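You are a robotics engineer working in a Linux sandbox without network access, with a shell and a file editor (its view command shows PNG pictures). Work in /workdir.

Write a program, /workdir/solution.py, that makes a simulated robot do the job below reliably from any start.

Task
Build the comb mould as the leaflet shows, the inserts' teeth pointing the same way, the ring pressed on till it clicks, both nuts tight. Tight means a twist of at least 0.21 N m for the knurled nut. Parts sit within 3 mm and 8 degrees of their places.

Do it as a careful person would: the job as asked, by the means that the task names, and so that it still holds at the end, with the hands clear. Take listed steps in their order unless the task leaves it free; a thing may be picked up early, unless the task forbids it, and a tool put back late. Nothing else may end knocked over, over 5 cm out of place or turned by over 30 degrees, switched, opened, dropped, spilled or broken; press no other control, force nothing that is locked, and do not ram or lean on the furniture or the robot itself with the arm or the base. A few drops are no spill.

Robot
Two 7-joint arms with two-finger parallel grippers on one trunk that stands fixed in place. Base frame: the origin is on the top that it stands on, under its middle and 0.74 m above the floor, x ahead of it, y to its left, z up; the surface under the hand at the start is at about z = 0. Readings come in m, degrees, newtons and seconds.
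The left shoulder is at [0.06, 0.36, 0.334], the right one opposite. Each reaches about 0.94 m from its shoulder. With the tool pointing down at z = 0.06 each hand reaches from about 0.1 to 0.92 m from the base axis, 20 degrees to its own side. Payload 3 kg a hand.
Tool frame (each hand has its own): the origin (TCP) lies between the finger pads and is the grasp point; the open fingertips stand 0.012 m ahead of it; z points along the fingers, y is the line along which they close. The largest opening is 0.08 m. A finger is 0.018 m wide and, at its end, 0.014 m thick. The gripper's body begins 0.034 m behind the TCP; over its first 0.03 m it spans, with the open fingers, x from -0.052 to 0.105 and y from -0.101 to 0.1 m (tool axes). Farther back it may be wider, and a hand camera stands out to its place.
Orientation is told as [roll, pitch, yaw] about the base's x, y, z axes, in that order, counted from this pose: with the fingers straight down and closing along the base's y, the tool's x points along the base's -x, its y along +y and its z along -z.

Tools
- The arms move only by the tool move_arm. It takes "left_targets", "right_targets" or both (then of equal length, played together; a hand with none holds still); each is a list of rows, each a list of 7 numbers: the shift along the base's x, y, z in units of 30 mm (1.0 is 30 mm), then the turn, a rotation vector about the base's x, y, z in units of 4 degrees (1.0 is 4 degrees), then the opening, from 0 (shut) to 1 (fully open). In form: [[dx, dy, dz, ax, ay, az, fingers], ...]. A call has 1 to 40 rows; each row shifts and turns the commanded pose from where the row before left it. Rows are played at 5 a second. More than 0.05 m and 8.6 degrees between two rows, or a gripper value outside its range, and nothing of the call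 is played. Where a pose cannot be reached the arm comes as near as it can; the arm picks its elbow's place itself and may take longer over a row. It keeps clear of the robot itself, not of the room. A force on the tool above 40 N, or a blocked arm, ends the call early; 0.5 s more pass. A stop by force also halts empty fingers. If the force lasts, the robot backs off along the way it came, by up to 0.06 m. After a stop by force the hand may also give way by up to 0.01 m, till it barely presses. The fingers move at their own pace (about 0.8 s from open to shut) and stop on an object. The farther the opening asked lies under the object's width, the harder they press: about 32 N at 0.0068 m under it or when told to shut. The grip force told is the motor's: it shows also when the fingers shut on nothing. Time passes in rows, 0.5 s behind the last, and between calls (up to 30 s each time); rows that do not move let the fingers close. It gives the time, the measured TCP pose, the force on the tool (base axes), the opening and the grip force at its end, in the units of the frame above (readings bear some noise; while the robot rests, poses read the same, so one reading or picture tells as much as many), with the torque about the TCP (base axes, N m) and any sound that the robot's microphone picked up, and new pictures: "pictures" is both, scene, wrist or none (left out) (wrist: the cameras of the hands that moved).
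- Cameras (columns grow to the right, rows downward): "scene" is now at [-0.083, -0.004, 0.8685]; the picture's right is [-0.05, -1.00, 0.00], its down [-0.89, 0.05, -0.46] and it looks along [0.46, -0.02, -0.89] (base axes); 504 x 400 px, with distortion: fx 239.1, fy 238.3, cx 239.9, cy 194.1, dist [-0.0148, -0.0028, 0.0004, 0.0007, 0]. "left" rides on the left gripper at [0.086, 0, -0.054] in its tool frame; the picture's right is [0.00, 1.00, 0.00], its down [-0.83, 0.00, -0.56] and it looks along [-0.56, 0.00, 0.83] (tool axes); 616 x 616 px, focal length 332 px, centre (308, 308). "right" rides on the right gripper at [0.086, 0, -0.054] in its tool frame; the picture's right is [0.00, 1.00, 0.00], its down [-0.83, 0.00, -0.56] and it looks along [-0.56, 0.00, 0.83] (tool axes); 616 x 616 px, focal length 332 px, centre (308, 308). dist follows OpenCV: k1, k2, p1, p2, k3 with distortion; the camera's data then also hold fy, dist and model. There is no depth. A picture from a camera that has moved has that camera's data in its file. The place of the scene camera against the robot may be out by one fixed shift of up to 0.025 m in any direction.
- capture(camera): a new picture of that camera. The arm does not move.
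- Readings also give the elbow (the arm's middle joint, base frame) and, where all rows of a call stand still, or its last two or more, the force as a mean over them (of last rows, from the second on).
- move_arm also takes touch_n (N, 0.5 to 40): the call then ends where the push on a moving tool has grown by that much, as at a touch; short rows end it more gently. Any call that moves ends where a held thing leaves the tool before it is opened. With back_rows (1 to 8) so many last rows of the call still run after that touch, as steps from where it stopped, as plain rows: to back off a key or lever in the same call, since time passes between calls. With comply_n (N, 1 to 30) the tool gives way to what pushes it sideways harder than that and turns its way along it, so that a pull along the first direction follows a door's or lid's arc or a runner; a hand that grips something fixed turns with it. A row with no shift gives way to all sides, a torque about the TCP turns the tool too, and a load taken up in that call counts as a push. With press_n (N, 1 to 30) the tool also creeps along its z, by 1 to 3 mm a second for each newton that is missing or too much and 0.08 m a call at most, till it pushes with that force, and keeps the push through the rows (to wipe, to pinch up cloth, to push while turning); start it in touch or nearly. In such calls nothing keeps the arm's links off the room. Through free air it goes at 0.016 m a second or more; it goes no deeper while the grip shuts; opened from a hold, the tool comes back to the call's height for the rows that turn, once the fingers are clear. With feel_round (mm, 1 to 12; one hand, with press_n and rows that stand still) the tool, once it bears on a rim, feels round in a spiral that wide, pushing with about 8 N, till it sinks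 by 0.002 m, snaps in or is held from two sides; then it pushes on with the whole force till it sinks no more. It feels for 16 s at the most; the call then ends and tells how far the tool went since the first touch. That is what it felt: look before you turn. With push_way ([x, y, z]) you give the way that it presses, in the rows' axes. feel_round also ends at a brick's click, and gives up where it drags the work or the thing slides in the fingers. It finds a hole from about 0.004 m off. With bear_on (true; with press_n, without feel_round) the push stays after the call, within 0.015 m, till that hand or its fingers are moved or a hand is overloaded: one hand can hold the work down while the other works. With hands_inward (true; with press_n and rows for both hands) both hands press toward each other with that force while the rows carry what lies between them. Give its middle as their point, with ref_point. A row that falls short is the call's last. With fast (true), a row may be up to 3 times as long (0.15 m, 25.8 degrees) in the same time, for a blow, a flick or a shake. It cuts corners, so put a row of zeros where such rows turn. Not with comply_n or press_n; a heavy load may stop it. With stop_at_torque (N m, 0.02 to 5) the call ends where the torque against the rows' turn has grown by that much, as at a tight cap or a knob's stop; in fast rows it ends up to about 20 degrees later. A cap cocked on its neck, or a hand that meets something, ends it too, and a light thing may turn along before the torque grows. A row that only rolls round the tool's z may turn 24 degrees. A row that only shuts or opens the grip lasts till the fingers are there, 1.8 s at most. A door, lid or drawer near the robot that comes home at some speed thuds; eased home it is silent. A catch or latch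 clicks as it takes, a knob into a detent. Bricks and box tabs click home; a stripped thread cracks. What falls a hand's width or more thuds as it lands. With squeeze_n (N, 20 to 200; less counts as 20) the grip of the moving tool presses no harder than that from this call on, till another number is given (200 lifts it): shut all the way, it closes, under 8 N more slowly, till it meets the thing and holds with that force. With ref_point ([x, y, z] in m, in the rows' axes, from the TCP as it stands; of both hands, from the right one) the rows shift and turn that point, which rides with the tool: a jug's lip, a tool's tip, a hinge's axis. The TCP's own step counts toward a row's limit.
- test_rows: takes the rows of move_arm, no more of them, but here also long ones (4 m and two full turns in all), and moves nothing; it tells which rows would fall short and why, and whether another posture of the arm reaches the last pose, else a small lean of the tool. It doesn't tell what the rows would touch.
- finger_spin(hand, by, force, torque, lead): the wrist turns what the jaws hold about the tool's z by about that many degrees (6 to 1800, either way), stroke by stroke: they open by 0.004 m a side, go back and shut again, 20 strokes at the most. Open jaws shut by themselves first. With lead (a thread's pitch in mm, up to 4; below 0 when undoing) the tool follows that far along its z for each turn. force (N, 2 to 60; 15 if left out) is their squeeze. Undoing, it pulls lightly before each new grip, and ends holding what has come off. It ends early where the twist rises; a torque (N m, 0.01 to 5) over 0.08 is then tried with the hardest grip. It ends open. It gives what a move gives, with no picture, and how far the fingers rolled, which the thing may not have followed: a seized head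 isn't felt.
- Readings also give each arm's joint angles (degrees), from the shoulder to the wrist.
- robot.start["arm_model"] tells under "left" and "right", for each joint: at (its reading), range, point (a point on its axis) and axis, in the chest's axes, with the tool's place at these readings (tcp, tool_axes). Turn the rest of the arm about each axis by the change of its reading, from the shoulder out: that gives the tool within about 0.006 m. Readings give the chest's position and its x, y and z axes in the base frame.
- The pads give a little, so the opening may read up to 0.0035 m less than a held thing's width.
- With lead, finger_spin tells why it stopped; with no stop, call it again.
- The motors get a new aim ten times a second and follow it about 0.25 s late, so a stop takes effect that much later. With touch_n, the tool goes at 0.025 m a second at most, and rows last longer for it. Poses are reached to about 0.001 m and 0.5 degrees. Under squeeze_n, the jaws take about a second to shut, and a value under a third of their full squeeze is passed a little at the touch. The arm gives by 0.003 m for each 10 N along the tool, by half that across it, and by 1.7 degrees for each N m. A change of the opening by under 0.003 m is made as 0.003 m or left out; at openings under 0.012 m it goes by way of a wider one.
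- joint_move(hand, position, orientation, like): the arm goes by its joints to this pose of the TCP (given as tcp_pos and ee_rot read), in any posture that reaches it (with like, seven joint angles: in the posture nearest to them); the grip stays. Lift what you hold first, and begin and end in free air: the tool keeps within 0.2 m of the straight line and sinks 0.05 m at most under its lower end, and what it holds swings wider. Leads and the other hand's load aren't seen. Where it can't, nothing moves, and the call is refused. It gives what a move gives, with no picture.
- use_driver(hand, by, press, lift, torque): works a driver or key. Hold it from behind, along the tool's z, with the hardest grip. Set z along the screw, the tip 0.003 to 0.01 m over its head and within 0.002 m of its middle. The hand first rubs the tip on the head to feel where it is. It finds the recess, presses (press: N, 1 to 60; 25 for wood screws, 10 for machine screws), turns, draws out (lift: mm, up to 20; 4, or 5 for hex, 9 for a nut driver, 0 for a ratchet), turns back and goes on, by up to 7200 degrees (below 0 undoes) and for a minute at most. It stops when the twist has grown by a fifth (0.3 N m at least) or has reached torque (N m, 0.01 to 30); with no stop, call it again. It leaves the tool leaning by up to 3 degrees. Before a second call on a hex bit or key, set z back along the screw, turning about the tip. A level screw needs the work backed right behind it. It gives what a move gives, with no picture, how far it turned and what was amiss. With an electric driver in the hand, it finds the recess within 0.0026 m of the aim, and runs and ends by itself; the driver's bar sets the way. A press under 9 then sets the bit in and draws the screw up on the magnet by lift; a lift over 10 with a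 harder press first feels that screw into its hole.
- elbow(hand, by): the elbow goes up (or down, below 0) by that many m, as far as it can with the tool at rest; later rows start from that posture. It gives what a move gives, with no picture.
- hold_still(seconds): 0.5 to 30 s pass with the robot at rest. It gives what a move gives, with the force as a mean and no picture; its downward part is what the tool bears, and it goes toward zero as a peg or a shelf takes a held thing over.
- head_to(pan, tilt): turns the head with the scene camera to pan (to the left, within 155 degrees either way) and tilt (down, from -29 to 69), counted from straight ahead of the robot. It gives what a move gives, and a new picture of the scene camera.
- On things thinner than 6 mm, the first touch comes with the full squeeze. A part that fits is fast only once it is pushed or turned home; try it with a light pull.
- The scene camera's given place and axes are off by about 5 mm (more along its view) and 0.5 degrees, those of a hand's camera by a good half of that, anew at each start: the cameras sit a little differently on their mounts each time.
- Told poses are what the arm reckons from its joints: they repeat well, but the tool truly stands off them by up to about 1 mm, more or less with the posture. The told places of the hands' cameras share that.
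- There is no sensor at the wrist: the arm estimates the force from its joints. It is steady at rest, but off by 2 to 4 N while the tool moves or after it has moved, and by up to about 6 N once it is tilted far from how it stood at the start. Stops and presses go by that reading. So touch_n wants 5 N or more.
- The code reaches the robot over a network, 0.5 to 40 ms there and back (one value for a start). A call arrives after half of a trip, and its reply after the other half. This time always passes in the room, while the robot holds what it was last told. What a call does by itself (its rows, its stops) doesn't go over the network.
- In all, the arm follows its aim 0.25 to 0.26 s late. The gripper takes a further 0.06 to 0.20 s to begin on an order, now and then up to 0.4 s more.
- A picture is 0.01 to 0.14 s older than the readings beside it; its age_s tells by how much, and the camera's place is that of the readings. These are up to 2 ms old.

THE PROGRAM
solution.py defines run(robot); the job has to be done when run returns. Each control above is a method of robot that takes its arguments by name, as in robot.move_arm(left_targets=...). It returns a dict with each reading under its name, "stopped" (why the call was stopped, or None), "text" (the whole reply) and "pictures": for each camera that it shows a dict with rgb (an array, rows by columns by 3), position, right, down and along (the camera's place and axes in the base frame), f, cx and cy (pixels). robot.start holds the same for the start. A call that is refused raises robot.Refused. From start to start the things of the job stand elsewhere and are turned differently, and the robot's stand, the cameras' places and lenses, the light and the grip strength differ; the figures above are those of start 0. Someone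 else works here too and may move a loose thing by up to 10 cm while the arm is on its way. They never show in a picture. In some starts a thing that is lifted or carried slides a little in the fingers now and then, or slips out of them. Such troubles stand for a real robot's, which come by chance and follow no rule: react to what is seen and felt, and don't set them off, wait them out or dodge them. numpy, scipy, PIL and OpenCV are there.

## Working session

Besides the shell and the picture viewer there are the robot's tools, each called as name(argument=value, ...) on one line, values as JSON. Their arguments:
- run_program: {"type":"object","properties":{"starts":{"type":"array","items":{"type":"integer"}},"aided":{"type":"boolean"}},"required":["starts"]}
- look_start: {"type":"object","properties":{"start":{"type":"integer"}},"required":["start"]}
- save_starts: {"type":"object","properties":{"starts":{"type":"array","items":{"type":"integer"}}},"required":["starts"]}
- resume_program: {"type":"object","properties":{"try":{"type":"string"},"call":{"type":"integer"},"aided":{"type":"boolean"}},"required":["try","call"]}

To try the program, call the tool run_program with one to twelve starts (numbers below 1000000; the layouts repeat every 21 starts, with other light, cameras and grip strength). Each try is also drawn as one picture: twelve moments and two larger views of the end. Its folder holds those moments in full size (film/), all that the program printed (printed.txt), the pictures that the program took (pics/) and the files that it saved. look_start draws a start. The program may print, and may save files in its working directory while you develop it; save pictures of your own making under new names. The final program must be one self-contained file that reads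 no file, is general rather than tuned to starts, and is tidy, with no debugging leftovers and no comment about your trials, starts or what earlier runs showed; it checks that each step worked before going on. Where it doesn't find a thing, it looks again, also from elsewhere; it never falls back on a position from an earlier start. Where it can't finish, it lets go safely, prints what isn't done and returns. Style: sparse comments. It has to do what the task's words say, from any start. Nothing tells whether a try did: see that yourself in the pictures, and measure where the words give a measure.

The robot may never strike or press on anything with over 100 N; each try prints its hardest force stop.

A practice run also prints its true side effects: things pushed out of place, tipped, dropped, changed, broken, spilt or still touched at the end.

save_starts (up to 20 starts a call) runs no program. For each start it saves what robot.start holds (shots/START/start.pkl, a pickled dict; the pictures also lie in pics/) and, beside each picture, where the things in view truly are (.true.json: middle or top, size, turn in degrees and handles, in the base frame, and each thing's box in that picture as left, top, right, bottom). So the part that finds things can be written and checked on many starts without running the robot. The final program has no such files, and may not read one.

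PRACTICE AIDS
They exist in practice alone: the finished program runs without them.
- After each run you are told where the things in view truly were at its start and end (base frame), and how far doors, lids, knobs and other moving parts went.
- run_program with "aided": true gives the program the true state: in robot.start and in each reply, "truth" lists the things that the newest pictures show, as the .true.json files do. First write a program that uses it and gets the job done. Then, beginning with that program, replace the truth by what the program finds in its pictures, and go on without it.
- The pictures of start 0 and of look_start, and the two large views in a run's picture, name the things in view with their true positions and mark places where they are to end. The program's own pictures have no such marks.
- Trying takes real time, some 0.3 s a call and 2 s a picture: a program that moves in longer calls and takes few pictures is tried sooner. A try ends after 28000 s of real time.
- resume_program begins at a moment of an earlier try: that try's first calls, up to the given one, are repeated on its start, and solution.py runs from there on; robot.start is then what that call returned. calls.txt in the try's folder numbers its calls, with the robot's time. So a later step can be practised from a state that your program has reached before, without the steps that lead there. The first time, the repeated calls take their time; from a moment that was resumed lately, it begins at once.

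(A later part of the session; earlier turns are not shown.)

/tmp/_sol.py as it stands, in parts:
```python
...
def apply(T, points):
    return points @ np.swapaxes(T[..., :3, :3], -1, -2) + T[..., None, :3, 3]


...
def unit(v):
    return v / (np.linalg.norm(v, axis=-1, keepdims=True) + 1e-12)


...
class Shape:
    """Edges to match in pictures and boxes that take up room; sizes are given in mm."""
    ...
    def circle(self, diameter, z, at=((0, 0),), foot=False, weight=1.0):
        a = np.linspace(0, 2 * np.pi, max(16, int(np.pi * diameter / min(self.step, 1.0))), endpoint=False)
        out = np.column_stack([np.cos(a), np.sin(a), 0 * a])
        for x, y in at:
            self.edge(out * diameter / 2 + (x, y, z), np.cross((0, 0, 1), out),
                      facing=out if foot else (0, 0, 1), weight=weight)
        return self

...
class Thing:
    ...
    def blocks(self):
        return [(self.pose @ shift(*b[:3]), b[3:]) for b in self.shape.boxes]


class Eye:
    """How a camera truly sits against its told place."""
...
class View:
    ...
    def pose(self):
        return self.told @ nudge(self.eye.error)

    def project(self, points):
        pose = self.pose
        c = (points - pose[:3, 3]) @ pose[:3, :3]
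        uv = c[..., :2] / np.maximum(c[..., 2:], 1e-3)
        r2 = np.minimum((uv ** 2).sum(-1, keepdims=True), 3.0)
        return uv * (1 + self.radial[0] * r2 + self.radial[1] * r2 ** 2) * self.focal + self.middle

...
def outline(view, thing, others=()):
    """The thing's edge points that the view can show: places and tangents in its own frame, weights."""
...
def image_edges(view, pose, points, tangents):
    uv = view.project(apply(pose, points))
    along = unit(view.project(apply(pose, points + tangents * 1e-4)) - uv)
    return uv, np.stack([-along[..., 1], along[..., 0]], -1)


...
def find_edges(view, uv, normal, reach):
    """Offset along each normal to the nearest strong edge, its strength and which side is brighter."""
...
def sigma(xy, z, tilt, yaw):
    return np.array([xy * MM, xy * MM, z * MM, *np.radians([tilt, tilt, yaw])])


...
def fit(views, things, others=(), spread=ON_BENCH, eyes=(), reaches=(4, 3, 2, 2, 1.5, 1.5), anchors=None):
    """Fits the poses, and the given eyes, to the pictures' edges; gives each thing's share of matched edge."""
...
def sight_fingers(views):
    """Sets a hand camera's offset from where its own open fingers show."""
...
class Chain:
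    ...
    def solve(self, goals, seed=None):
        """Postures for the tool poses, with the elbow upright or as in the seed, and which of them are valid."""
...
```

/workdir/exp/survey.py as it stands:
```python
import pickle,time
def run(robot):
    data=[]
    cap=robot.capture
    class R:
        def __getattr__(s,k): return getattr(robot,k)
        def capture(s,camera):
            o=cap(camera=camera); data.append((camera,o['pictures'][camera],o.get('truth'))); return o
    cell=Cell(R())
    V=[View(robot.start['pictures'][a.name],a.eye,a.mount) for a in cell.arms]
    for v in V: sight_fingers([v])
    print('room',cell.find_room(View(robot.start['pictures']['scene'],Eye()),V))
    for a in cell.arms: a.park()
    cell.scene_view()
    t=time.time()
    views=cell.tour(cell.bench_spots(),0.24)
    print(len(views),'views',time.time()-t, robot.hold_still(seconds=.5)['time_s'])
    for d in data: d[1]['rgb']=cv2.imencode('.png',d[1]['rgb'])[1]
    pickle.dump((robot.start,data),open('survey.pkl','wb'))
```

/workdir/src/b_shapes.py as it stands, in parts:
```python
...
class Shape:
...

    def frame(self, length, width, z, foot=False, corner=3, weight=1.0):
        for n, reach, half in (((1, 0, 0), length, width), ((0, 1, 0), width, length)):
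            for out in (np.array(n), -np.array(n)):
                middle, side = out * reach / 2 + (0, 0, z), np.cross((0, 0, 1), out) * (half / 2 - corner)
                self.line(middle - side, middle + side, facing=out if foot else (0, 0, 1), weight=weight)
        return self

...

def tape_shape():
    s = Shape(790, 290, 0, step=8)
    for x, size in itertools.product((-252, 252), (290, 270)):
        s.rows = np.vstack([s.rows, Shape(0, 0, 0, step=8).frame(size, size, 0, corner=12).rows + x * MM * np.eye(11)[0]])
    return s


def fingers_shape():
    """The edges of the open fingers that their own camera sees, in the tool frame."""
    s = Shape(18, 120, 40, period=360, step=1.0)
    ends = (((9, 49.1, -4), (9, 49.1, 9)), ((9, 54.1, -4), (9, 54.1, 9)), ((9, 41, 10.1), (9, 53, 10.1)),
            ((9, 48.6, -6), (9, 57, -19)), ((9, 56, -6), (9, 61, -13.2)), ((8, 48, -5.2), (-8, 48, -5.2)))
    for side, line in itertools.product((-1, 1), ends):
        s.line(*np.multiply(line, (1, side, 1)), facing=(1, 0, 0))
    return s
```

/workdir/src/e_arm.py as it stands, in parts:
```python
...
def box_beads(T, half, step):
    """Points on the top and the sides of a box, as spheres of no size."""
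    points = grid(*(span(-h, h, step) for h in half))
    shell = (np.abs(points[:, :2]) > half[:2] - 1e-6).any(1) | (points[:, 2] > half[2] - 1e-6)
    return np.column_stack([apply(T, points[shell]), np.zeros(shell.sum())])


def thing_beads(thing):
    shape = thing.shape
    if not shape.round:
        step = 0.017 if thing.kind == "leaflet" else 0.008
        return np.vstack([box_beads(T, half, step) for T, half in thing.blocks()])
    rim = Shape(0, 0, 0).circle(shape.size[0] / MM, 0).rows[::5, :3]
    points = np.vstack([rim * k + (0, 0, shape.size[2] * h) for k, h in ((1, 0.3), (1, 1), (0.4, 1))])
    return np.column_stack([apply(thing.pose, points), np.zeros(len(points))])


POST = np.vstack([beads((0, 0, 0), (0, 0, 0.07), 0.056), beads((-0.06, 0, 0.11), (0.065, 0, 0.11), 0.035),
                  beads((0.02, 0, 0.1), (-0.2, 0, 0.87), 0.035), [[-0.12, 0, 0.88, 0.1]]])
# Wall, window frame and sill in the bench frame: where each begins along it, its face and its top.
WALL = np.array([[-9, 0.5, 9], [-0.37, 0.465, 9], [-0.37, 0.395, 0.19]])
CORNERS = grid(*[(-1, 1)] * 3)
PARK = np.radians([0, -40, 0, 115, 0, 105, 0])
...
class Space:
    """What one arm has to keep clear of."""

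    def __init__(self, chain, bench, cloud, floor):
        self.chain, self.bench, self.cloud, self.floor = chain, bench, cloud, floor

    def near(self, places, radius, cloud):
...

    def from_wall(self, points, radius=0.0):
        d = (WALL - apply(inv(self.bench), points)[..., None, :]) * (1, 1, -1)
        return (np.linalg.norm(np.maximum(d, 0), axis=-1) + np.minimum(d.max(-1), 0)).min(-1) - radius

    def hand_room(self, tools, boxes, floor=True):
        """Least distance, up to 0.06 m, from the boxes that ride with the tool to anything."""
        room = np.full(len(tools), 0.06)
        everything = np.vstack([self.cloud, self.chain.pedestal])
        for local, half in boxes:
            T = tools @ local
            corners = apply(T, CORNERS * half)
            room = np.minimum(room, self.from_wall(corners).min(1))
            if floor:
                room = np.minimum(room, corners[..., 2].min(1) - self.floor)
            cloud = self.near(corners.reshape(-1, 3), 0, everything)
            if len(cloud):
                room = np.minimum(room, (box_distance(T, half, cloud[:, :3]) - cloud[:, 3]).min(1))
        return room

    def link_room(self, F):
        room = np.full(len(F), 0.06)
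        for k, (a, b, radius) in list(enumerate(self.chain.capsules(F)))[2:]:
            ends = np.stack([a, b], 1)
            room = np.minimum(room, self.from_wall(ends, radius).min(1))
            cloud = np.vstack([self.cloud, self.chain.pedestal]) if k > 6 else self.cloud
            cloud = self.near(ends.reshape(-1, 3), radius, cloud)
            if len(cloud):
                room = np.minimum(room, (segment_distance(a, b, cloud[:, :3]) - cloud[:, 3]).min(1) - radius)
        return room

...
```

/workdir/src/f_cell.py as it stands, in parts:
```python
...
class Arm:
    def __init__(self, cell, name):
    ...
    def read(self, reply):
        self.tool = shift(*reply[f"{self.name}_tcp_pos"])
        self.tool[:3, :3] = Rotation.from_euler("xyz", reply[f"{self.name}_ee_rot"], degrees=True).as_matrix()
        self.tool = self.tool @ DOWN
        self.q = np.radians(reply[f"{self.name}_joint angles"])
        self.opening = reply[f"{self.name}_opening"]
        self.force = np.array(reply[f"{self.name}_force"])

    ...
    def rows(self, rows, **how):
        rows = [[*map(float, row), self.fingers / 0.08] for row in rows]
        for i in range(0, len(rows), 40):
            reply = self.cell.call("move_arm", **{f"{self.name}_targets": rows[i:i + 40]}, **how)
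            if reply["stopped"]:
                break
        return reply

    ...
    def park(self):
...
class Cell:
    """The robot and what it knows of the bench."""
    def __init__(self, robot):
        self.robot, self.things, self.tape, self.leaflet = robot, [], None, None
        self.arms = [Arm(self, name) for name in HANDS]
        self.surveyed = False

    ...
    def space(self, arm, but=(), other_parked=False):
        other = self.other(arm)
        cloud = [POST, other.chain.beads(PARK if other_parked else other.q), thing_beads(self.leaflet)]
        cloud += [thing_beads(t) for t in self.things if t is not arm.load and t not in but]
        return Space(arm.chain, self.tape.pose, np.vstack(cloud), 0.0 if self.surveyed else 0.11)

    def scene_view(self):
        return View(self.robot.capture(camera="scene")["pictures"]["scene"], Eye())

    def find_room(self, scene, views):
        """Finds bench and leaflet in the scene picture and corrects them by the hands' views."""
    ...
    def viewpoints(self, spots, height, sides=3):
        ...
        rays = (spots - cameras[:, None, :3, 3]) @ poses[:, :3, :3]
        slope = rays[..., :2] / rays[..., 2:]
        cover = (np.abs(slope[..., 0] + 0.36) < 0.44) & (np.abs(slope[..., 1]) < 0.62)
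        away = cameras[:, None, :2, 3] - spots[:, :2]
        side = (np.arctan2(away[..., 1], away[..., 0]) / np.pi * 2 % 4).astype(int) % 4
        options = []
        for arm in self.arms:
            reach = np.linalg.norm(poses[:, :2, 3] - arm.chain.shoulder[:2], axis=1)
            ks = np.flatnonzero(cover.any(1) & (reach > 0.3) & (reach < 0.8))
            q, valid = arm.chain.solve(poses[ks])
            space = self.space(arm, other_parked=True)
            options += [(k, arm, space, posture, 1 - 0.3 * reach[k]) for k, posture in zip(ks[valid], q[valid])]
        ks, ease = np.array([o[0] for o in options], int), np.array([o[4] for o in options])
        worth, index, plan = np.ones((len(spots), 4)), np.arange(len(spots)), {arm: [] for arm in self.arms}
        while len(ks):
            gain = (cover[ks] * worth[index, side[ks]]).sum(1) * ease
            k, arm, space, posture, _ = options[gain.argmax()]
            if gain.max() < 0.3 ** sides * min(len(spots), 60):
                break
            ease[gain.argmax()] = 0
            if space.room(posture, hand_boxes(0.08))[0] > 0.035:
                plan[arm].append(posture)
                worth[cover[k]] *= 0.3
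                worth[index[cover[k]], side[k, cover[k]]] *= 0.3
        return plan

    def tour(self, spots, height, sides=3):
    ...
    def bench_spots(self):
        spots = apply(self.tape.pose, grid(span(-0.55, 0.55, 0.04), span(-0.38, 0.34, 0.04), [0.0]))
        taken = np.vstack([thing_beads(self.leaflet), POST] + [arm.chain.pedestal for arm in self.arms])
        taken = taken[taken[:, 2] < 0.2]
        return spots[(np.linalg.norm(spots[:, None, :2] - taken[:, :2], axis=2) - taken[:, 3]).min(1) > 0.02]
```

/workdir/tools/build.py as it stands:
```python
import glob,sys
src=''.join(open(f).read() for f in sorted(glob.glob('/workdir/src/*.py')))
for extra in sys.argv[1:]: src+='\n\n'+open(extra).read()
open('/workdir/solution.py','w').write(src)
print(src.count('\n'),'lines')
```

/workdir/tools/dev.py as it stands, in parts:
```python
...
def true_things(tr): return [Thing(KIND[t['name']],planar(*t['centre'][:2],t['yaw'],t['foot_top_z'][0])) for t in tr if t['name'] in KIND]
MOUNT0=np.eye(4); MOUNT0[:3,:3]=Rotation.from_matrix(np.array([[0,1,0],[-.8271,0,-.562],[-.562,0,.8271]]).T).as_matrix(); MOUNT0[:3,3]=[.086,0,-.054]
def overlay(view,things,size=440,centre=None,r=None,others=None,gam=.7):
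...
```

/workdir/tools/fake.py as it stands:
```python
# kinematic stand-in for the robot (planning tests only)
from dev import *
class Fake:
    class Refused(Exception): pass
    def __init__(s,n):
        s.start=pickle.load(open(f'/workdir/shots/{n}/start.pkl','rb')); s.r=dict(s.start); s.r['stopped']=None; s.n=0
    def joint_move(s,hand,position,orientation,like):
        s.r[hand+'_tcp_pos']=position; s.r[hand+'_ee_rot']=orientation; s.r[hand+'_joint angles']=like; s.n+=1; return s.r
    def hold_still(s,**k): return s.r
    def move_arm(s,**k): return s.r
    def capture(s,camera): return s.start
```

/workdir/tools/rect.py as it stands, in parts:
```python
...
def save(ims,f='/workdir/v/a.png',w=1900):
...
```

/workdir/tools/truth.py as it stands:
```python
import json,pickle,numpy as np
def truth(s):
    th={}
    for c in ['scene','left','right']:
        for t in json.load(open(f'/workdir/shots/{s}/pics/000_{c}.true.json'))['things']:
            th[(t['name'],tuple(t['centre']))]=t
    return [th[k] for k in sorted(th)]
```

```bash
cd /workdir && python - <<'E'
p='/workdir/src/e_arm.py'; s=open(p).read()
a=s.index('# Wall, window'); b=s.index('CORNERS = grid')
s=s[:a]+'''# Convex solids as rows (outward normal, offset): wall, window frame and sill on the bench; the leaflet on its stand.
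WALLS = [[(0, -1, 0, 0.5)], [(0, -1, 0, 0.465), (-1, 0, 0, -0.37)], [(0, -1, 0, 0.395), (-1, 0, 0, -0.37), (0, 0, 1, -0.19)]]
EASEL = [(0, -0.882, 0.472, -0.0835), (1, 0, 0, -0.21), (-1, 0, 0, -0.21), (0, 1, 0, -0.097), (0, 0, 1, -0.266)]
'''+s[b:]
s=s.replace('''    if not shape.round:
        step = 0.017 if thing.kind == "leaflet" else 0.008
        return np.vstack([box_beads(T, half, step) for T, half in thing.blocks()])
    rim = Shape(0, 0, 0).circle(shape.size[0] / MM, 0).rows[::5, :3]
    points = np.vstack([rim * k + (0, 0, shape.size[2] * h) for k, h in ((1, 0.3), (1, 1), (0.4, 1))])
''','''    if thing.kind == "leaflet":
        points = shape.rows[:, :3]
    elif shape.round:
        rim = Shape(0, 0, 0).circle(shape.size[0] / MM, 0).rows[::5, :3]
        points = np.vstack([rim * k + (0, 0, shape.size[2] * h) for k, h in ((1, 0.3), (1, 1), (0.4, 1))])
    else:
        return np.vstack([box_beads(T, half, 0.008) for T, half in thing.blocks()])
''')
s=s.replace('''    def __init__(self, chain, bench, cloud, floor):
        self.chain, self.bench, self.cloud, self.floor = chain, bench, cloud, floor
''','''    def __init__(self, chain, solids, cloud, floor):
        self.chain, self.solids, self.cloud, self.floor = chain, solids, cloud, floor
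''')
a=s.index('    def from_wall'); b=s.index('    def hand_room')
s=s[:a]+'''    def from_solids(self, points):
        return np.min([(points @ planes[:, :3].T + planes[:, 3]).max(-1) for planes in self.solids], (0, -1))

'''+s[b:]
s=s.replace("self.from_wall(corners).min(1)","self.from_solids(corners)").replace("self.from_wall(ends, radius).min(1)","self.from_solids(ends) - radius")
open(p,'w').write(s)
p='/workdir/src/f_cell.py'; s=open(p).read()
s=s.replace("        return Space(arm.chain, self.tape.pose,","        solids = [planes @ inv(self.tape.pose) for planes in WALLS] + [EASEL @ inv(self.leaflet.pose)]\n        return Space(arm.chain, solids,")
s=s.replace('''            ks = np.flatnonzero(cover.any(1) & (reach > 0.3) & (reach < 0.8))''','''            own_side = poses[:, 1, 3] * np.sign(arm.chain.shoulder[1]) > -0.12
            ks = np.flatnonzero(cover.any(1) & own_side & (poses[:, 0, 3] > 0.16) & (reach > 0.3) & (reach < 0.8))''')
s=s.replace('''        taken = np.vstack([thing_beads(self.leaflet), POST] + [arm.chain.pedestal for arm in self.arms])
        taken = taken[taken[:, 2] < 0.2]
        return spots[(np.linalg.norm(spots[:, None, :2] - taken[:, :2], axis=2) - taken[:, 3]).min(1) > 0.02]
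''','''        reach = np.min([np.linalg.norm(spots[:, :2] - arm.chain.shoulder[:2], axis=1) for arm in self.arms], 0)
        free = self.space(self.arms[0]).from_solids(spots[:, None]) > 0.01
        return spots[free & (spots[:, 0] > 0.02) & (reach > 0.11) & (reach < 0.93)]
''')
s=s.replace("if gain.max() < 0.3 ** sides * min(len(spots), 60):","if gain.max() < 0.3 ** (sides - 1) * min(len(spots), 30):")
open(p,'w').write(s)
E
cat > /tmp/r.py <<'E'
import sys; sys.path.insert(0,'tools')
from fake import *
for s in range(21):
    r=Fake(s); c=Cell(r); V=[View(r.start['pictures'][a.name],a.eye,a.mount) for a in c.arms]
    for v in V: sight_fingers([v])
    ok=c.find_room(c.scene_view(),V); t=time.time()
    try:
        for a in c.arms: a.park()
    except Trouble as e: print(e); continue
    n=r.n; t1=time.time(); pk=[np.degrees(a.q[:2]).round() for a in c.arms]
    sp=c.bench_spots(); V=c.tour(sp,.24)
    print(s,ok,n,pk,len(sp),len(V),r.n,round(t1-t,1),round(time.time()-t1,1))
E
python /tmp/r.py; python tools/build.py exp/survey.py
```

```text
0 True 2 [array([ 15., -40.]), array([  0., -40.])] 373 19 22 0.0 0.3
1 True 2 [array([ 15., -40.]), array([  0., -40.])] 395 21 25 0.0 0.3
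2 True 2 [array([  0., -40.]), array([  0., -40.])] 469 24 29 0.0 0.5
3 True 2 [array([ 15., -40.]), array([  0., -40.])] 382 18 21 0.0 0.3
4 True 2 [array([ 15., -40.]), array([  0., -40.])] 380 18 21 0.0 0.3
5 True 2 [array([ 15., -40.]), array([  0., -40.])] 375 20 23 0.0 0.3
6 True 2 [array([  0., -40.]), array([  0., -40.])] 399 20 23 0.0 0.4
7 True 2 [array([ 15., -40.]), array([  0., -40.])] 384 19 22 0.0 0.3
8 True 2 [array([ 15., -40.]), array([  0., -40.])] 372 18 21 0.0 0.3
9 True 2 [array([ 15., -40.]), array([  0., -40.])] 387 19 22 0.0 0.3
10 True 2 [array([  0., -40.]), array([  0., -40.])] 392 19 22 0.0 0.4
11 True 2 [array([ 15., -40.]), array([  0., -40.])] 386 20 24 0.0 1.1
12 True 2 [array([  0., -40.]), array([  0., -40.])] 482 24 28 0.0 0.4
13 True 3 [array([  0., -40.]), array([  0., -40.])] 416 20 25 0.0 0.5
14 True 2 [array([ 15., -40.]), array([  0., -40.])] 382 19 24 0.0 1.5
15 True 2 [array([  0., -40.]), array([  0., -40.])] 469 26 30 0.0 0.5
16 True 3 [array([  0., -40.]), array([  0., -40.])] 398 19 23 0.0 0.4
a view is left out: no free way for the left arm
17 True 3 [array([ 15., -40.]), array([  0., -40.])] 387 18 25 0.5 3.1
18 True 2 [array([ 15., -40.]), array([  0., -40.])] 393 20 23 0.0 0.3
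19 True 2 [array([ 15., -40.]), array([  0., -40.])] 399 21 24 0.0 0.3
20 True 2 [array([ 15., -40.]), array([  0., -40.])] 385 21 24 0.0 0.3
904 lines
```

run_program(starts=[0,13], aided=true)

```text
start 0: the program ran to its end; ended at 80 s after 62 calls; force stops 0; side effects: none; picture: runs/009_start0/film.png
truly, at the start (base frame, m): mould base middle [0.519, 0.04, 0.049], turned -178.0 degrees; ejector plate middle [0.407, -0.223, 0.024], turned -178.0 degrees; spacer block middle [0.211, -0.082, 0.016], turned -74.0 degrees; return spring middle [0.52, -0.074, 0.011], turned 135.0 degrees; spacer block middle [0.109, 0.061, 0.016], turned 150.0 degrees; cavity plate middle [0.302, 0.121, 0.008], turned -180.0 degrees; brass comb insert middle [0.303, -0.28, 0.007], turned -52.0 degrees; copper comb insert middle [0.143, 0.202, 0.007], turned -67.0 degrees; guide bush middle [0.782, -0.06, 0.007], turned 174.0 degrees; top plate middle [0.74, 0.259, 0.01], turned 100.0 degrees; sprue bush middle [0.625, -0.064, 0.012], turned 4.0 degrees; locating ring middle [0.858, -0.048, 0.006], turned 21.0 degrees; knurled nut middle [0.819, 0.053, 0.008], turned 150.0 degrees; knurled nut middle [0.41, -0.114, 0.008], turned -156.0 degrees; leaflet middle [0.432, 0.293, 0.133], turned 1.0 degrees; bush stand middle [0.745, 0.035, 0.007], turned 0.0 degrees
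truly, at the end (base frame, m): mould base middle [0.519, 0.04, 0.049], turned -178.0 degrees; ejector plate middle [0.407, -0.223, 0.024], turned -178.0 degrees; spacer block middle [0.211, -0.082, 0.016], turned -74.0 degrees; spacer block middle [0.109, 0.061, 0.016], turned 150.0 degrees; cavity plate middle [0.302, 0.121, 0.008], turned -180.0 degrees; copper comb insert middle [0.143, 0.202, 0.007], turned -67.0 degrees; guide bush middle [0.782, -0.06, 0.007], turned 174.0 degrees; top plate middle [0.74, 0.259, 0.01], turned 100.0 degrees; sprue bush middle [0.625, -0.064, 0.012], turned 4.0 degrees; locating ring middle [0.858, -0.048, 0.006], turned 21.0 degrees; knurled nut middle [0.819, 0.053, 0.008], turned 150.0 degrees; knurled nut middle [0.41, -0.114, 0.008], turned -156.0 degrees; leaflet middle [0.432, 0.293, 0.133], turned 1.0 degrees
room True
19 views 29.743489265441895 79.9

start 13: the program ran to its end; ended at 90 s after 67 calls; force stops 0; side effects: none; picture: runs/009_start13/film.png
truly, at the start (base frame, m): mould base middle [0.37, -0.068, 0.049], turned 48.0 degrees; ejector plate middle [0.353, -0.255, 0.024], turned -30.0 degrees; spacer block middle [0.09, 0.064, 0.016], turned -155.0 degrees; return spring middle [0.516, -0.066, 0.011], turned 154.0 degrees; spacer block middle [0.118, -0.178, 0.016], turned -123.0 degrees; return spring middle [0.201, 0.057, 0.011], turned -147.0 degrees; cavity plate middle [0.328, 0.259, 0.008], turned 55.0 degrees; brass comb insert middle [0.124, 0.128, 0.007], turned 144.0 degrees; copper comb insert middle [0.287, 0.055, 0.007], turned -165.0 degrees; guide bush middle [0.425, -0.189, 0.007], turned 177.0 degrees; guide bush middle [0.48, -0.144, 0.007], turned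 18.0 degrees; top plate middle [0.649, -0.274, 0.01], turned 140.0 degrees; sprue bush middle [0.647, -0.179, 0.012], turned 130.0 degrees; locating ring middle [0.485, -0.363, 0.006], turned 88.0 degrees; knurled nut middle [0.647, -0.405, 0.008], turned -29.0 degrees; knurled nut middle [0.517, -0.299, 0.008], turned 63.0 degrees
truly, at the end (base frame, m): mould base middle [0.37, -0.068, 0.049], turned 48.0 degrees; ejector plate middle [0.353, -0.255, 0.024], turned -30.0 degrees; spacer block middle [0.09, 0.064, 0.016], turned -155.0 degrees; return spring middle [0.516, -0.066, 0.011], turned 154.0 degrees; spacer block middle [0.118, -0.178, 0.016], turned -123.0 degrees; return spring middle [0.201, 0.057, 0.011], turned -147.0 degrees; cavity plate middle [0.328, 0.259, 0.008], turned 55.0 degrees; brass comb insert middle [0.124, 0.128, 0.007], turned 144.0 degrees; copper comb insert middle [0.287, 0.055, 0.007], turned -165.0 degrees; sprue bush middle [0.647, -0.179, 0.012], turned 130.0 degrees; leaflet middle [0.6, 0.055, 0.133], turned -43.0 degrees
room True
20 views 30.87125325202942 90.3
```

View /workdir/runs/009_start13/film.png

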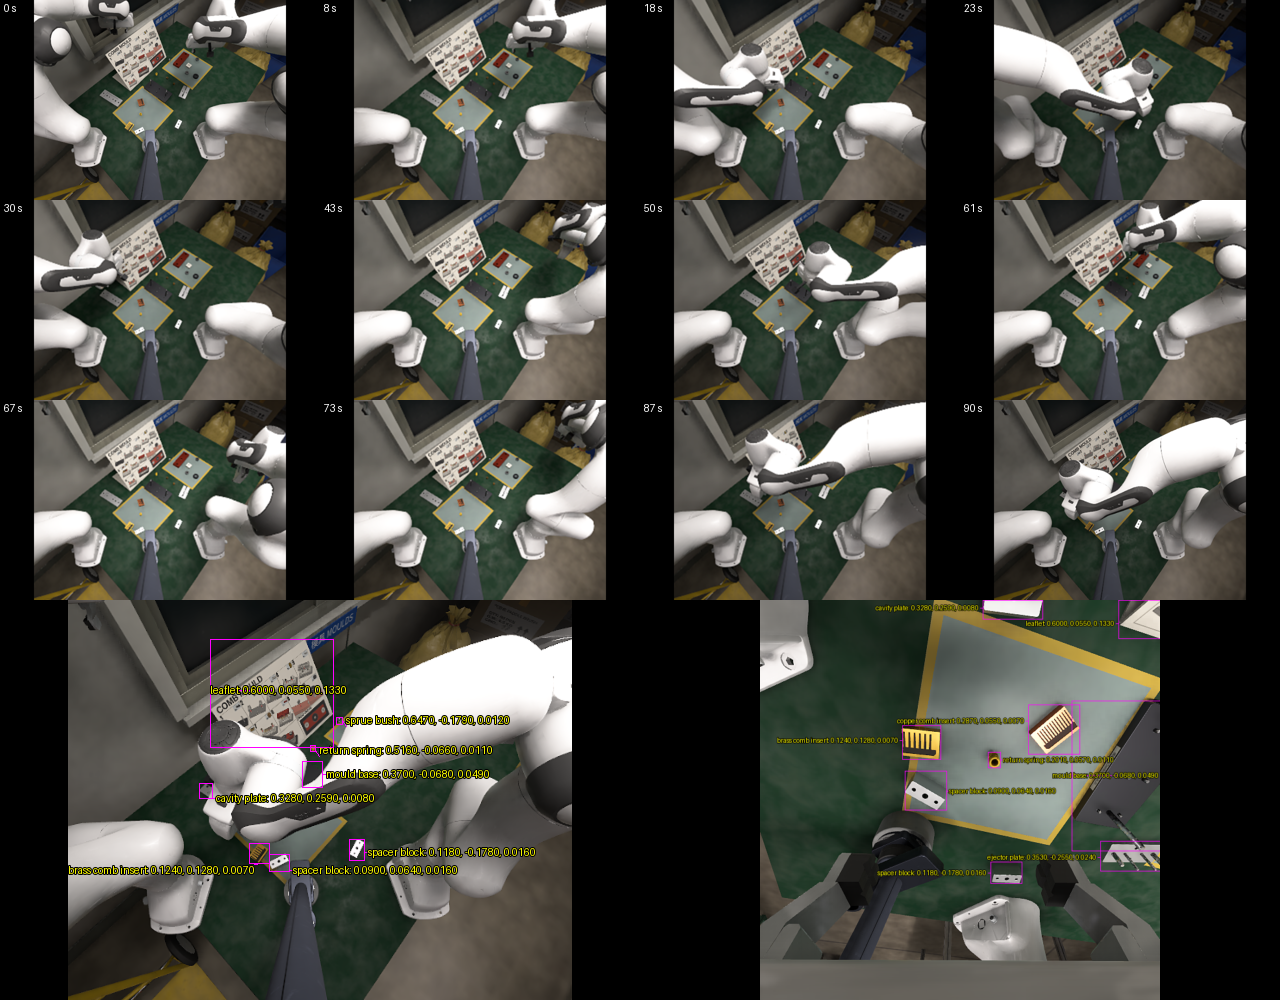

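```bash
cd /workdir && du -sh runs/009* && df -h . | tail -1
```

```text
25M	runs/009_start0
25M	runs/009_start13
/dev/vda        252G  1.7G   80G   2% /
```

```bash
cd /workdir && cat >> tools/dev.py <<'E'
def load_survey(f):
    start,data=pickle.load(open(f,'rb'))
    class R: pass
    R.start=start; c=Cell(R); arms={a.name:a for a in c.arms}; V=[]; T={}
    for t in start.get('truth',[]): T[(t['name'],tuple(t['centre']))]=t
    for cam,p,tr in data:
        for t in tr or []: T[(t['name'],tuple(t['centre']))]=t
        if cam=='scene': continue
        p['rgb']=cv2.imdecode(p['rgb'],1); V.append(View(p,arms[cam].eye,arms[cam].mount))
    V0=[View(start['pictures'][a.name],a.eye,a.mount) for a in c.arms]
    for v in V0: sight_fingers([v]+[w for w in V if w.eye is v.eye])
    c.find_room(View(start['pictures']['scene'],Eye()),V0)
    return c,V0+V,true_things(list(T.values()))
def residuals(V,things,others,reach=3):
    """per edge group: outward shift, dz (mm) from all views"""
    acc={}
    for th in things:
        rows=th.shape.rows; P=rows[:,:3]
        brk=np.r_[True,(np.linalg.norm(np.diff(P,axis=0),axis=1)>max(th.shape.step,3)*1.2e-3)|((rows[1:,3:6]*rows[:-1,3:6]).sum(1)<.8)|(np.abs(np.diff(rows[:,6:9],axis=0)).sum(1)>.8)]
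        idx=np.flatnonzero(brk).tolist()+[len(P)]
        for a,b in zip(idx,idx[1:]):
            g=copy.copy(th); g.shape=copy.copy(th.shape); g.shape.rows=r=rows[a:b]; c=r[:,:3].mean(0)
            circ=r[0,3:6]@r[-1,3:6]<.9999 or np.linalg.norm(r[:,3:6].mean(0))<.5
            name=('circ d%.1f'%(2e3*np.linalg.norm(r[0,:3]-c)) if circ else 'rod r%.1f'%(1e3*r[0,9]) if r[0,9] else 'line')+' '+str(np.round(c*1e3,1)+0)
            for v in V:
                p,t,w=outline(v,g,[o for o in others if o is not th])
                if len(p)<3: continue
                uv,n=image_edges(v,th.pose,p,t); off,clear,br=find_edges(v,uv,n,reach)
                out=np.cross(t,(0,0,1.)) if not r[0,9] else unit((p-c)*(1,1,0))
                if not circ and not r[0,9]: out=out*np.sign(out@c+1e-9)[:,None]
                J=np.column_stack([((v.project(apply(th.pose,p+d*1e-3))-uv)*n).sum(1) for d in (out,np.array([0,0,1.]))]+[br])
                acc.setdefault((th.kind,name),[]).append(np.column_stack([J,off,clear**2/(clear**2+.16)]))
    for k,a in acc.items():
        a=np.vstack(a); x=np.zeros(3)
        for i in range(6):
            w=a[:,4]/(1+((a[:,3]-a[:,:3]@x)/(1.5 if i<3 else .7))**2)**2
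            x=np.linalg.solve(a[:,:3].T@(a[:,:3]*w[:,None])+np.diag([.3,.3,30]),a[:,:3].T@(w*a[:,3]))
        print(k[0],k[1],'out %.2f dz %.2f glare %.2f  n %d in %.2f'%(*x,len(a),w.mean()))
E
cat > /tmp/r.py <<'E'
import sys; sys.path.insert(0,'tools')
from dev import *
for f in ('runs/009_start0','runs/009_start13'):
    c,V,T=load_survey(f+'/survey.pkl'); eyes=[a.eye for a in c.arms]
    print(len(V),len(T),[e.error*1e3 for e in eyes])
    t=time.time(); A=T+[c.leaflet]; p0=[x.pose.copy() for x in T]
    m=fit(V,T,A,eyes=eyes); print(time.time()-t,m,[np.r_[e.error[:3]*1e3,np.degrees(e.error[3:])] for e in eyes])
    print(np.array([(x.pose-p)[:3,3]*1e3 for x,p in zip(T,p0)]).T)
    fit(V,[c.tape,c.leaflet],A); print(c.tape.pose[:3,3]*1e3)
    residuals(V,[c.tape]+[c.leaflet]*(f[-1]=='0'),A,6)
E
python /tmp/r.py
```

```text
21 17 [array([ 2.45, -2.55,  3.45,  0.  ,  0.  ,  0.  ]), array([-3.55,  1.4 ,  1.55,  0.  ,  0.  ,  0.  ])]
3.9874117374420166 [0.8  0.92 0.9  0.91 0.85 0.8  0.93 0.81 0.83 0.9  0.77 0.84 0.82 0.89 0.92 0.86 0.85] [array([ 1.75, -1.98,  2.61, -0.08,  0.11,  0.09]), array([-3.26,  1.42,  1.08, -0.12, -0.28, -0.27])]
[[-0.28 -0.27 -0.22 -0.61  0.29 -0.16 -0.04 -0.03 -0.18 -0.38 -0.48 -0.44 -0.55 -0.66 -0.26 -0.43 -0.09]
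 [-0.68  0.03 -0.07 -0.73 -0.55 -0.05 -0.09 -0.18 -0.14 -0.96 -0.82 -0.77 -0.33 -0.79 -0.46 -0.09 -0.32]
 [ 0.99 -0.24 -0.29  0.21 -0.35 -0.17  0.12  0.13  0.3  -0.27 -0.15  0.02 -0.16 -0.12 -0.35  0.17  0.2 ]]
[481.84  34.82  -0.13]
tape line [-107.    0.    0.] out 3.99 dz 0.02 glare -0.17  n 259 in 0.89
tape line [-397.    0.    0.] out 1.03 dz -0.04 glare 0.01  n 208 in 0.90
tape line [-252.  145.    0.] out 1.21 dz -0.03 glare -0.11  n 235 in 0.88
tape line [-252. -145.    0.] out 1.00 dz -0.28 glare -0.12  n 303 in 0.91
tape line [-117.    0.    0.] out -0.92 dz -3.24 glare -0.05  n 229 in 0.18
tape line [-387.    0.    0.] out -1.09 dz 0.08 glare -0.07  n 175 in 0.54
tape line [-252.  135.    0.] out -0.79 dz -0.19 glare -0.11  n 207 in 0.81
tape line [-252. -135.    0.] out -1.07 dz -0.26 glare -0.04  n 264 in 0.82
tape line [397.   0.   0.] out -3.04 dz 0.93 glare -0.10  n 353 in 0.85
tape line [107.   0.   0.] out -0.27 dz 0.25 glare -0.07  n 276 in 0.89
tape line [252. 145.   0.] out 0.63 dz 0.93 glare -0.05  n 314 in 0.83
tape line [ 252. -145.    0.] out 1.59 dz 0.37 glare -0.10  n 423 in 0.91
tape line [387.   0.   0.] out 5.62 dz 1.85 glare -0.08  n 316 in 0.40
tape line [117.   0.   0.] out 1.84 dz 0.24 glare -0.06  n 238 in 0.73
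tape line [252. 135.   0.] out -1.57 dz 0.88 glare 0.00  n 335 in 0.70
tape line [ 252. -135.    0.] out -0.48 dz 0.43 glare -0.08  n 397 in 0.85
leaflet line [-210.   -22.9  134. ] out 0.11 dz -0.66 glare -0.02  n 59 in 0.56
leaflet line [  0. -93.   3.] out 0.30 dz 0.46 glare -0.18  n 334 in 0.85
leaflet line [210.  -22.9 134. ] out 0.84 dz -0.72 glare -0.05  n 113 in 0.43
leaflet line [  0.   47.2 265. ] out -0.01 dz -0.01 glare -0.00  n 15 in 0.01
leaflet line [ 48.  -71.1  44. ] out 0.41 dz -0.66 glare -0.06  n 63 in 0.70
leaflet line [120.5 -87.8  12.7] out 0.11 dz 0.74 glare -0.04  n 150 in 0.84
leaflet line [193.  -71.1  44. ] out -1.17 dz -0.59 glare -0.05  n 71 in 0.67
leaflet line [120.5 -54.3  75.3] out -0.32 dz -2.29 glare -0.16  n 108 in 0.76
22 17 [array([ 1.15, -2.7 ,  0.85,  0.  ,  0.  ,  0.  ]), array([ 1.7 ,  2.55, -3.  ,  0.  ,  0.  ,  0.  ])]
4.188697338104248 [0.79 0.85 0.83 0.86 0.82 0.86 0.79 0.86 0.83 0.76 0.74 0.87 0.69 0.8  0.78 0.82 0.89] [array([ 1.09, -3.27,  0.37, -0.18,  0.14, -0.2 ]), array([ 0.98,  3.01, -3.83,  0.01,  0.  , -0.24])]
[[-0.29 -0.25 -0.59 -0.6   0.27 -0.31  0.42  0.02  0.15 -0.13 -0.46 -0.06 -0.41  0.24  0.3  -0.04 -0.28]
 [-0.57 -0.21 -0.63 -0.55 -0.48 -0.86 -0.5  -0.89 -0.95 -0.15 -1.06 -0.99 -0.44 -0.55 -0.1  -0.81 -0.77]
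 [ 0.91 -0.09 -0.36  0.32  0.12  0.04  0.04 -0.17 -0.24  0.05  0.11 -0.07 -0.35  0.15 -0.1  -0.13 -0.21]]
[ 401.03 -138.85    0.09]
tape line [-107.    0.    0.] out 2.86 dz -0.22 glare -0.06  n 89 in 0.85
tape line [-397.    0.    0.] out 0.54 dz -0.22 glare -0.01  n 170 in 0.86
tape line [-252.  145.    0.] out 0.53 dz -0.68 glare -0.12  n 283 in 0.81
tape line [-252. -145.    0.] out 2.28 dz -0.26 glare -0.18  n 304 in 0.81
tape line [-117.    0.    0.] out -0.95 dz -0.68 glare -0.02  n 165 in 0.14
tape line [-387.    0.    0.] out -1.60 dz -0.83 glare -0.03  n 147 in 0.62
tape line [-252.  135.    0.] out -1.67 dz -0.88 glare -0.03  n 272 in 0.83
tape line [-252. -135.    0.] out 0.14 dz -0.43 glare -0.02  n 287 in 0.85
tape line [397.   0.   0.] out -2.27 dz 1.44 glare -0.22  n 322 in 0.85
tape line [107.   0.   0.] out 0.40 dz 0.69 glare -0.23  n 357 in 0.92
tape line [252. 145.   0.] out 0.33 dz 1.21 glare -0.17  n 286 in 0.90
tape line [ 252. -145.    0.] out 1.87 dz 0.68 glare -0.41  n 360 in 0.87
tape line [387.   0.   0.] out -4.40 dz 1.17 glare 0.00  n 282 in 0.63
tape line [117.   0.   0.] out 2.48 dz 0.66 glare -0.05  n 335 in 0.85
tape line [252. 135.   0.] out -1.82 dz 1.02 glare -0.06  n 256 in 0.78
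tape line [ 252. -135.    0.] out -0.11 dz 0.65 glare 0.08  n 329 in 0.85
```

```bash
cd /workdir && python - <<'E'
p='/workdir/src/b_shapes.py'; s=open(p).read()
a=s.index('def tape_shape'); b=s.index('def fingers_shape')
s=s[:a]+'''def tape_shape():
    s = Shape(792, 292, 0, step=8)
    for x, less in itertools.product((-252, 252), (0, 24)):
        s.frame(288 - less, 292 - less, 0, corner=12, at=x)
    return s


'''+s[b:]
s=s.replace("def frame(self, length, width, z, foot=False, corner=3, weight=1.0):","def frame(self, length, width, z, foot=False, corner=3, weight=1.0, at=0):").replace("out * reach / 2 + (0, 0, z)","out * reach / 2 + (at, 0, z)")
open(p,'w').write(s)
E
cat > /tmp/r.py <<'E'
import sys; sys.path.insert(0,'tools')
from dev import *
D=pickle.load(open('runs/004_start2/close.pkl','rb'))
eyes=[Eye(),Eye()]; V=[View(d[1],eyes[i>16],MOUNT0) for i,d in enumerate(D)]
sight_fingers(V[:17]); sight_fingers(V[17:])
T={}
for d in D:
    for t in d[2]: T[(t['name'],tuple(t['centre']))]=t
T=true_things(list(T.values()))
for i in range(2): m=fit(V,T,T,eyes=eyes,spread=sigma(20,.2,.1,10))
print(m,[np.r_[e.error[:3]*1e3,np.degrees(e.error[3:])] for e in eyes],[round(t.pose[2,3]*1e3,1) for t in T])
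residuals(V,[t for t in T if t.kind not in('stand','copper','brass')],T,4)
pickle.dump((V,T),open('/tmp/close2.pkl','wb'))
print([d[0] for d in D])
E
python /tmp/r.py
```

```text
[0.72 0.91 0.86 0.77 0.8  0.78 0.86 0.77 0.77 0.79 0.88 0.68 0.8  0.78 0.76 0.87 0.85] [array([-0.33,  0.08,  8.09,  0.04,  0.17, -0.2 ]), array([-5.65, -0.35, -1.53, -0.2 , -0.08, -0.13])] [np.float64(1.4), np.float64(0.4), np.float64(0.3), np.float64(0.5), np.float64(0.4), np.float64(0.7), np.float64(1.1), np.float64(0.5), np.float64(0.2), np.float64(0.3), np.float64(0.0), np.float64(-0.4), np.float64(-0.1), np.float64(0.2), np.float64(0.2), np.float64(-0.0), np.float64(0.1)]
base line [95.  0. 14.] out -0.14 dz -0.18 glare 0.24  n 340 in 0.52
base line [-95.   0.  14.] out -0.59 dz 0.65 glare 0.10  n 373 in 0.53
base line [ 0. 45. 14.] out -0.81 dz 0.43 glare 0.18  n 611 in 0.57
base line [  0. -45.  14.] out 0.19 dz 0.17 glare 0.93  n 777 in 0.67
base line [95.  0.  0.] out -2.03 dz -2.72 glare 0.08  n 182 in 0.38
base line [-95.   0.   0.] out -1.08 dz -2.04 glare -0.01  n 164 in 0.57
base line [ 0. 45.  0.] out -0.65 dz 0.20 glare 0.15  n 93 in 0.48
base line [  0. -45.   0.] out -0.75 dz -0.58 glare 0.32  n 458 in 0.51
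base rod r-4.0 [-66.    0.   55.2] out -0.12 dz 0.00 glare 0.07  n 273 in 0.59
base rod r4.0 [-66.    0.   55.2] out -0.16 dz -0.00 glare -0.10  n 237 in 0.47
base rod r-4.0 [66.   0.  55.2] out -0.05 dz 0.00 glare -0.13  n 253 in 0.66
base rod r4.0 [66.   0.  55.2] out -0.09 dz 0.00 glare 0.04  n 240 in 0.70
base circ d6.4 [-66.   0.  97.] out -0.19 dz -0.96 glare -0.02  n 100 in 0.36
base circ d6.4 [66.  0. 97.] out -0.36 dz -1.09 glare -0.03  n 68 in 0.44
ejector line [50.  0. 10.] out -0.10 dz -0.06 glare -0.11  n 205 in 0.80
ejector line [-50.   0.  10.] out -0.18 dz 0.27 glare -0.03  n 190 in 0.75
ejector line [ 0. 25. 10.] out 0.02 dz -0.02 glare -0.04  n 480 in 0.87
ejector line [  0. -25.  10.] out -0.01 dz 0.22 glare 0.05  n 413 in 0.77
ejector line [50.  0.  0.] out -0.23 dz -0.44 glare 0.02  n 62 in 0.58
ejector line [-50.   0.   0.] out -0.40 dz 0.22 glare 0.02  n 62 in 0.54
ejector line [ 0. 25.  0.] out -0.90 dz -1.26 glare 0.21  n 256 in 0.25
ejector line [  0. -25.   0.] out -0.15 dz 0.03 glare 0.02  n 64 in 0.69
ejector circ d6.8 [  0. -15.  10.] out -0.06 dz 0.10 glare -0.02  n 120 in 0.81
ejector circ d6.8 [ 0. 15. 10.] out -0.00 dz 0.00 glare -0.07  n 153 in 0.79
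ejector rod r-4.0 [-38.    0.   22.2] out -0.17 dz 0.00 glare 0.09  n 112 in 0.86
ejector rod r4.0 [-38.    0.   22.2] out -0.02 dz -0.00 glare 0.00  n 110 in 0.73
ejector rod r-4.0 [38.   0.  22.2] out -0.11 dz 0.00 glare 0.05  n 111 in 0.78
ejector rod r4.0 [38.   0.  22.2] out -0.03 dz 0.00 glare -0.02  n 111 in 0.67
ejector rod r-2.5 [-16.    0.   28.7] out -0.11 dz -0.00 glare 0.11  n 152 in 0.84
ejector rod r2.5 [-16.    0.   28.7] out -0.03 dz -0.00 glare -0.08  n 147 in 0.69
ejector rod r-2.5 [16.   0.  28.7] out -0.12 dz 0.00 glare 0.12  n 150 in 0.67
ejector rod r2.5 [16.   0.  28.7] out -0.17 dz 0.00 glare 0.12  n 150 in 0.69
spacer line [12.  0. 32.] out -0.01 dz 0.18 glare 0.05  n 350 in 0.63
spacer line [-12.   0.  32.] out 0.07 dz -0.10 glare 0.19  n 374 in 0.76
spacer line [ 0. 28. 32.] out 0.02 dz -0.21 glare -0.01  n 125 in 0.66
spacer line [  0. -28.  32.] out -0.11 dz 0.07 glare -0.01  n 137 in 0.72
spacer line [12.  0.  0.] out -0.02 dz 0.66 glare 0.05  n 170 in 0.63
spacer line [-12.   0.   0.] out 0.18 dz 0.53 glare -0.02  n 173 in 0.62
spacer line [ 0. 28.  0.] out 0.31 dz 0.66 glare 0.04  n 101 in 0.45
spacer line [  0. -28.   0.] out 0.12 dz 0.62 glare -0.00  n 39 in 0.83
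spacer circ d9.2 [ 0.  0. 32.] out -0.01 dz 0.03 glare -0.24  n 296 in 0.70
spacer circ d6.2 [  0. -19.  32.] out -0.07 dz 0.01 glare -0.19  n 209 in 0.66
spacer circ d6.2 [ 0. 19. 32.] out -0.09 dz 0.02 glare -0.14  n 183 in 0.67
spring rod r-7.8 [ 0.   0.  10.8] out -0.05 dz -0.00 glare -0.08  n 150 in 0.67
spring rod r7.8 [ 0.   0.  10.8] out -0.18 dz 0.00 glare -0.06  n 166 in 0.61
spring circ d15.6 [0. 0. 0.] out -0.19 dz 1.40 glare 0.20  n 272 in 0.53
spring circ d15.6 [ 0.   0.  20.5] out -0.02 dz -0.01 glare 0.07  n 967 in 0.52
cavity line [80.  0. 16.] out 0.36 dz -0.24 glare 0.05  n 182 in 0.75
cavity line [-80.   0.  16.] out 0.09 dz -0.00 glare 0.00  n 202 in 0.64
cavity line [ 0. 28. 16.] out -0.12 dz 0.43 glare 0.06  n 512 in 0.73
cavity line [  0. -28.  16.] out 0.02 dz 0.08 glare 0.00  n 647 in 0.74
cavity line [-80.   0.   0.] out 0.18 dz 0.40 glare 0.23  n 130 in 0.73
cavity line [  0. -28.   0.] out -0.18 dz -0.06 glare 0.20  n 339 in 0.65
cavity line [50.5  0.  16. ] out 0.19 dz -0.34 glare -0.03  n 156 in 0.76
cavity line [-50.5   0.   16. ] out 0.02 dz -0.00 glare 0.02  n 163 in 0.48
cavity line [ 0.  19.5 16. ] out -0.37 dz 0.33 glare 0.13  n 353 in 0.84
cavity line [  0.  -19.5  16. ] out -0.15 dz 0.14 glare -0.05  n 407 in 0.66
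cavity circ d8.8 [-66.   0.  16.] out -0.02 dz -0.00 glare -0.13  n 216 in 0.67
cavity circ d8.8 [66.  0. 16.] out -0.12 dz -0.12 glare -0.10  n 189 in 0.72
cavity circ d9.4 [-38.   0.   8.] out 0.01 dz 1.96 glare -0.13  n 245 in 0.55
cavity circ d9.4 [38.  0.  8.] out -0.03 dz 1.91 glare -0.14  n 232 in 0.64
cavity circ d6.4 [-16.   0.   8.] out -0.08 dz 1.94 glare -0.07  n 160 in 0.52
cavity circ d6.4 [16.  0.  8.] out -0.14 dz 1.94 glare -0.06  n 140 in 0.58
bush rod r-8.0 [0.  0.  6.8] out -0.07 dz -0.00 glare -0.18  n 171 in 0.63
bush rod r8.0 [0.  0.  6.8] out -0.04 dz -0.00 glare -0.01  n 153 in 0.68
bush circ d16.0 [0. 0. 0.] out -0.24 dz 0.49 glare -0.18  n 415 in 0.57
bush circ d14.0 [ 0.  0. 14.] out -0.09 dz -0.05 glare -0.04  n 1361 in 0.47
top line [80.  0. 20.] out -0.15 dz -0.13 glare -0.07  n 156 in 0.52
top line [-80.   0.  20.] out -0.01 dz -0.12 glare 0.01  n 130 in 0.71
top line [ 0. 28. 20.] out -0.07 dz -0.10 glare -0.12  n 412 in 0.64
top line [  0. -28.  20.] out -0.06 dz 0.03 glare -0.06  n 413 in 0.84
top line [80.  0.  0.] out -0.14 dz 0.22 glare -0.02  n 99 in 0.75
top line [-80.   0.   0.] out -0.04 dz -0.61 glare 0.03  n 46 in 0.55
top line [ 0. 28.  0.] out -0.05 dz 0.59 glare 0.18  n 476 in 0.77
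top circ d16.6 [-66.   0.  20.] out 0.15 dz 0.01 glare -0.18  n 266 in 0.72
top circ d16.6 [66.  0. 20.] out 0.11 dz -0.01 glare -0.14  n 310 in 0.70
top circ d12.4 [ 0.  0. 20.] out 0.18 dz 0.04 glare -0.18  n 180 in 0.81
sprue circ d21.0 [ 0.   0.  18.5] out 0.21 dz -0.12 glare -0.11  n 291 in 0.41
sprue circ d14.5 [ 0.  0. 23.] out -0.23 dz 0.21 glare -0.05  n 192 in 0.37
ring rod r-21.0 [0.  0.  5.8] out -0.15 dz 0.00 glare -0.03  n 68 in 0.55
ring rod r21.0 [0.  0.  5.8] out 0.14 dz -0.00 glare -0.04  n 72 in 0.61
ring circ d42.0 [0. 0. 0.] out -0.12 dz 0.15 glare -0.14  n 565 in 0.63
ring circ d41.0 [ 0.  0. 12.] out -0.01 dz -0.23 glare 0.08  n 1283 in 0.47
ring circ d15.6 [ 0.  0. 12.] out -0.11 dz -0.04 glare -0.07  n 502 in 0.61
nut rod r-15.0 [0.  0.  7.8] out -0.25 dz 0.00 glare -0.02  n 127 in 0.41
nut rod r15.0 [0.  0.  7.8] out 0.03 dz 0.00 glare 0.10  n 118 in 0.49
nut circ d30.0 [0. 0. 0.] out 0.10 dz 0.13 glare 0.10  n 499 in 0.34
nut circ d30.0 [ 0.  0. 16.] out -0.16 dz -0.00 glare -0.03  n 1107 in 0.54
nut circ d8.6 [ 0.  0. 16.] out -0.06 dz 0.09 glare -0.10  n 341 in 0.59
['brass', 'brass', 'copper', 'copper', 'spring', 'spring', 'cavity', 'cavity', 'spacer', 'spacer', 'ejector', 'ejector', 'ejector', 'base', 'base', 'base', 'base', 'guide', 'guide', 'ring', 'ring', 'nut', 'nut', 'stand', 'stand', 'sprue', 'sprue', 'top', 'top', 'sprue']
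```

```bash
cd /workdir && cat > /tmp/r.py <<'E'
import sys; sys.path.insert(0,'tools')
from dev import *
V,T=pickle.load(open('/tmp/close2.pkl','rb'))
K={t.kind:t for t in T}
print({t['name']:(t['size'],t['foot_top_z']) for t in truth(2)})
ims=[]
for i,k in ((13,'base'),(14,'base'),(15,'base'),(16,'base'),(10,'ejector'),(11,'ejector')):
    ims.append(overlay(V[i],[K[k]],620,others=[]))
save(ims)
E
python /tmp/r.py
```

```text
{'brass comb insert': ([0.05, 0.038, 0.014], [0.0, 0.014]), 'bush stand': ([0.036, 0.036, 0.014], [0.0, 0.014]), 'cavity plate': ([0.16, 0.056, 0.016], [0.0, 0.016]), 'copper comb insert': ([0.05, 0.038, 0.014], [0.0, 0.014]), 'ejector plate': ([0.1, 0.05, 0.048], [0.0, 0.048]), 'guide bush': ([0.016, 0.016, 0.014], [0.0, 0.014]), 'knurled nut': ([0.03, 0.03, 0.016], [0.0, 0.016]), 'locating ring': ([0.042, 0.042, 0.012], [0.0, 0.012]), 'mould base': ([0.19, 0.09, 0.097], [0.0, 0.097]), 'return spring': ([0.016, 0.016, 0.022], [0.0, 0.022]), 'spacer block': ([0.024, 0.056, 0.032], [0.0, 0.032]), 'sprue bush': ([0.022, 0.022, 0.023], [0.0, 0.023]), 'top plate': ([0.16, 0.056, 0.02], [0.0, 0.02])}
```

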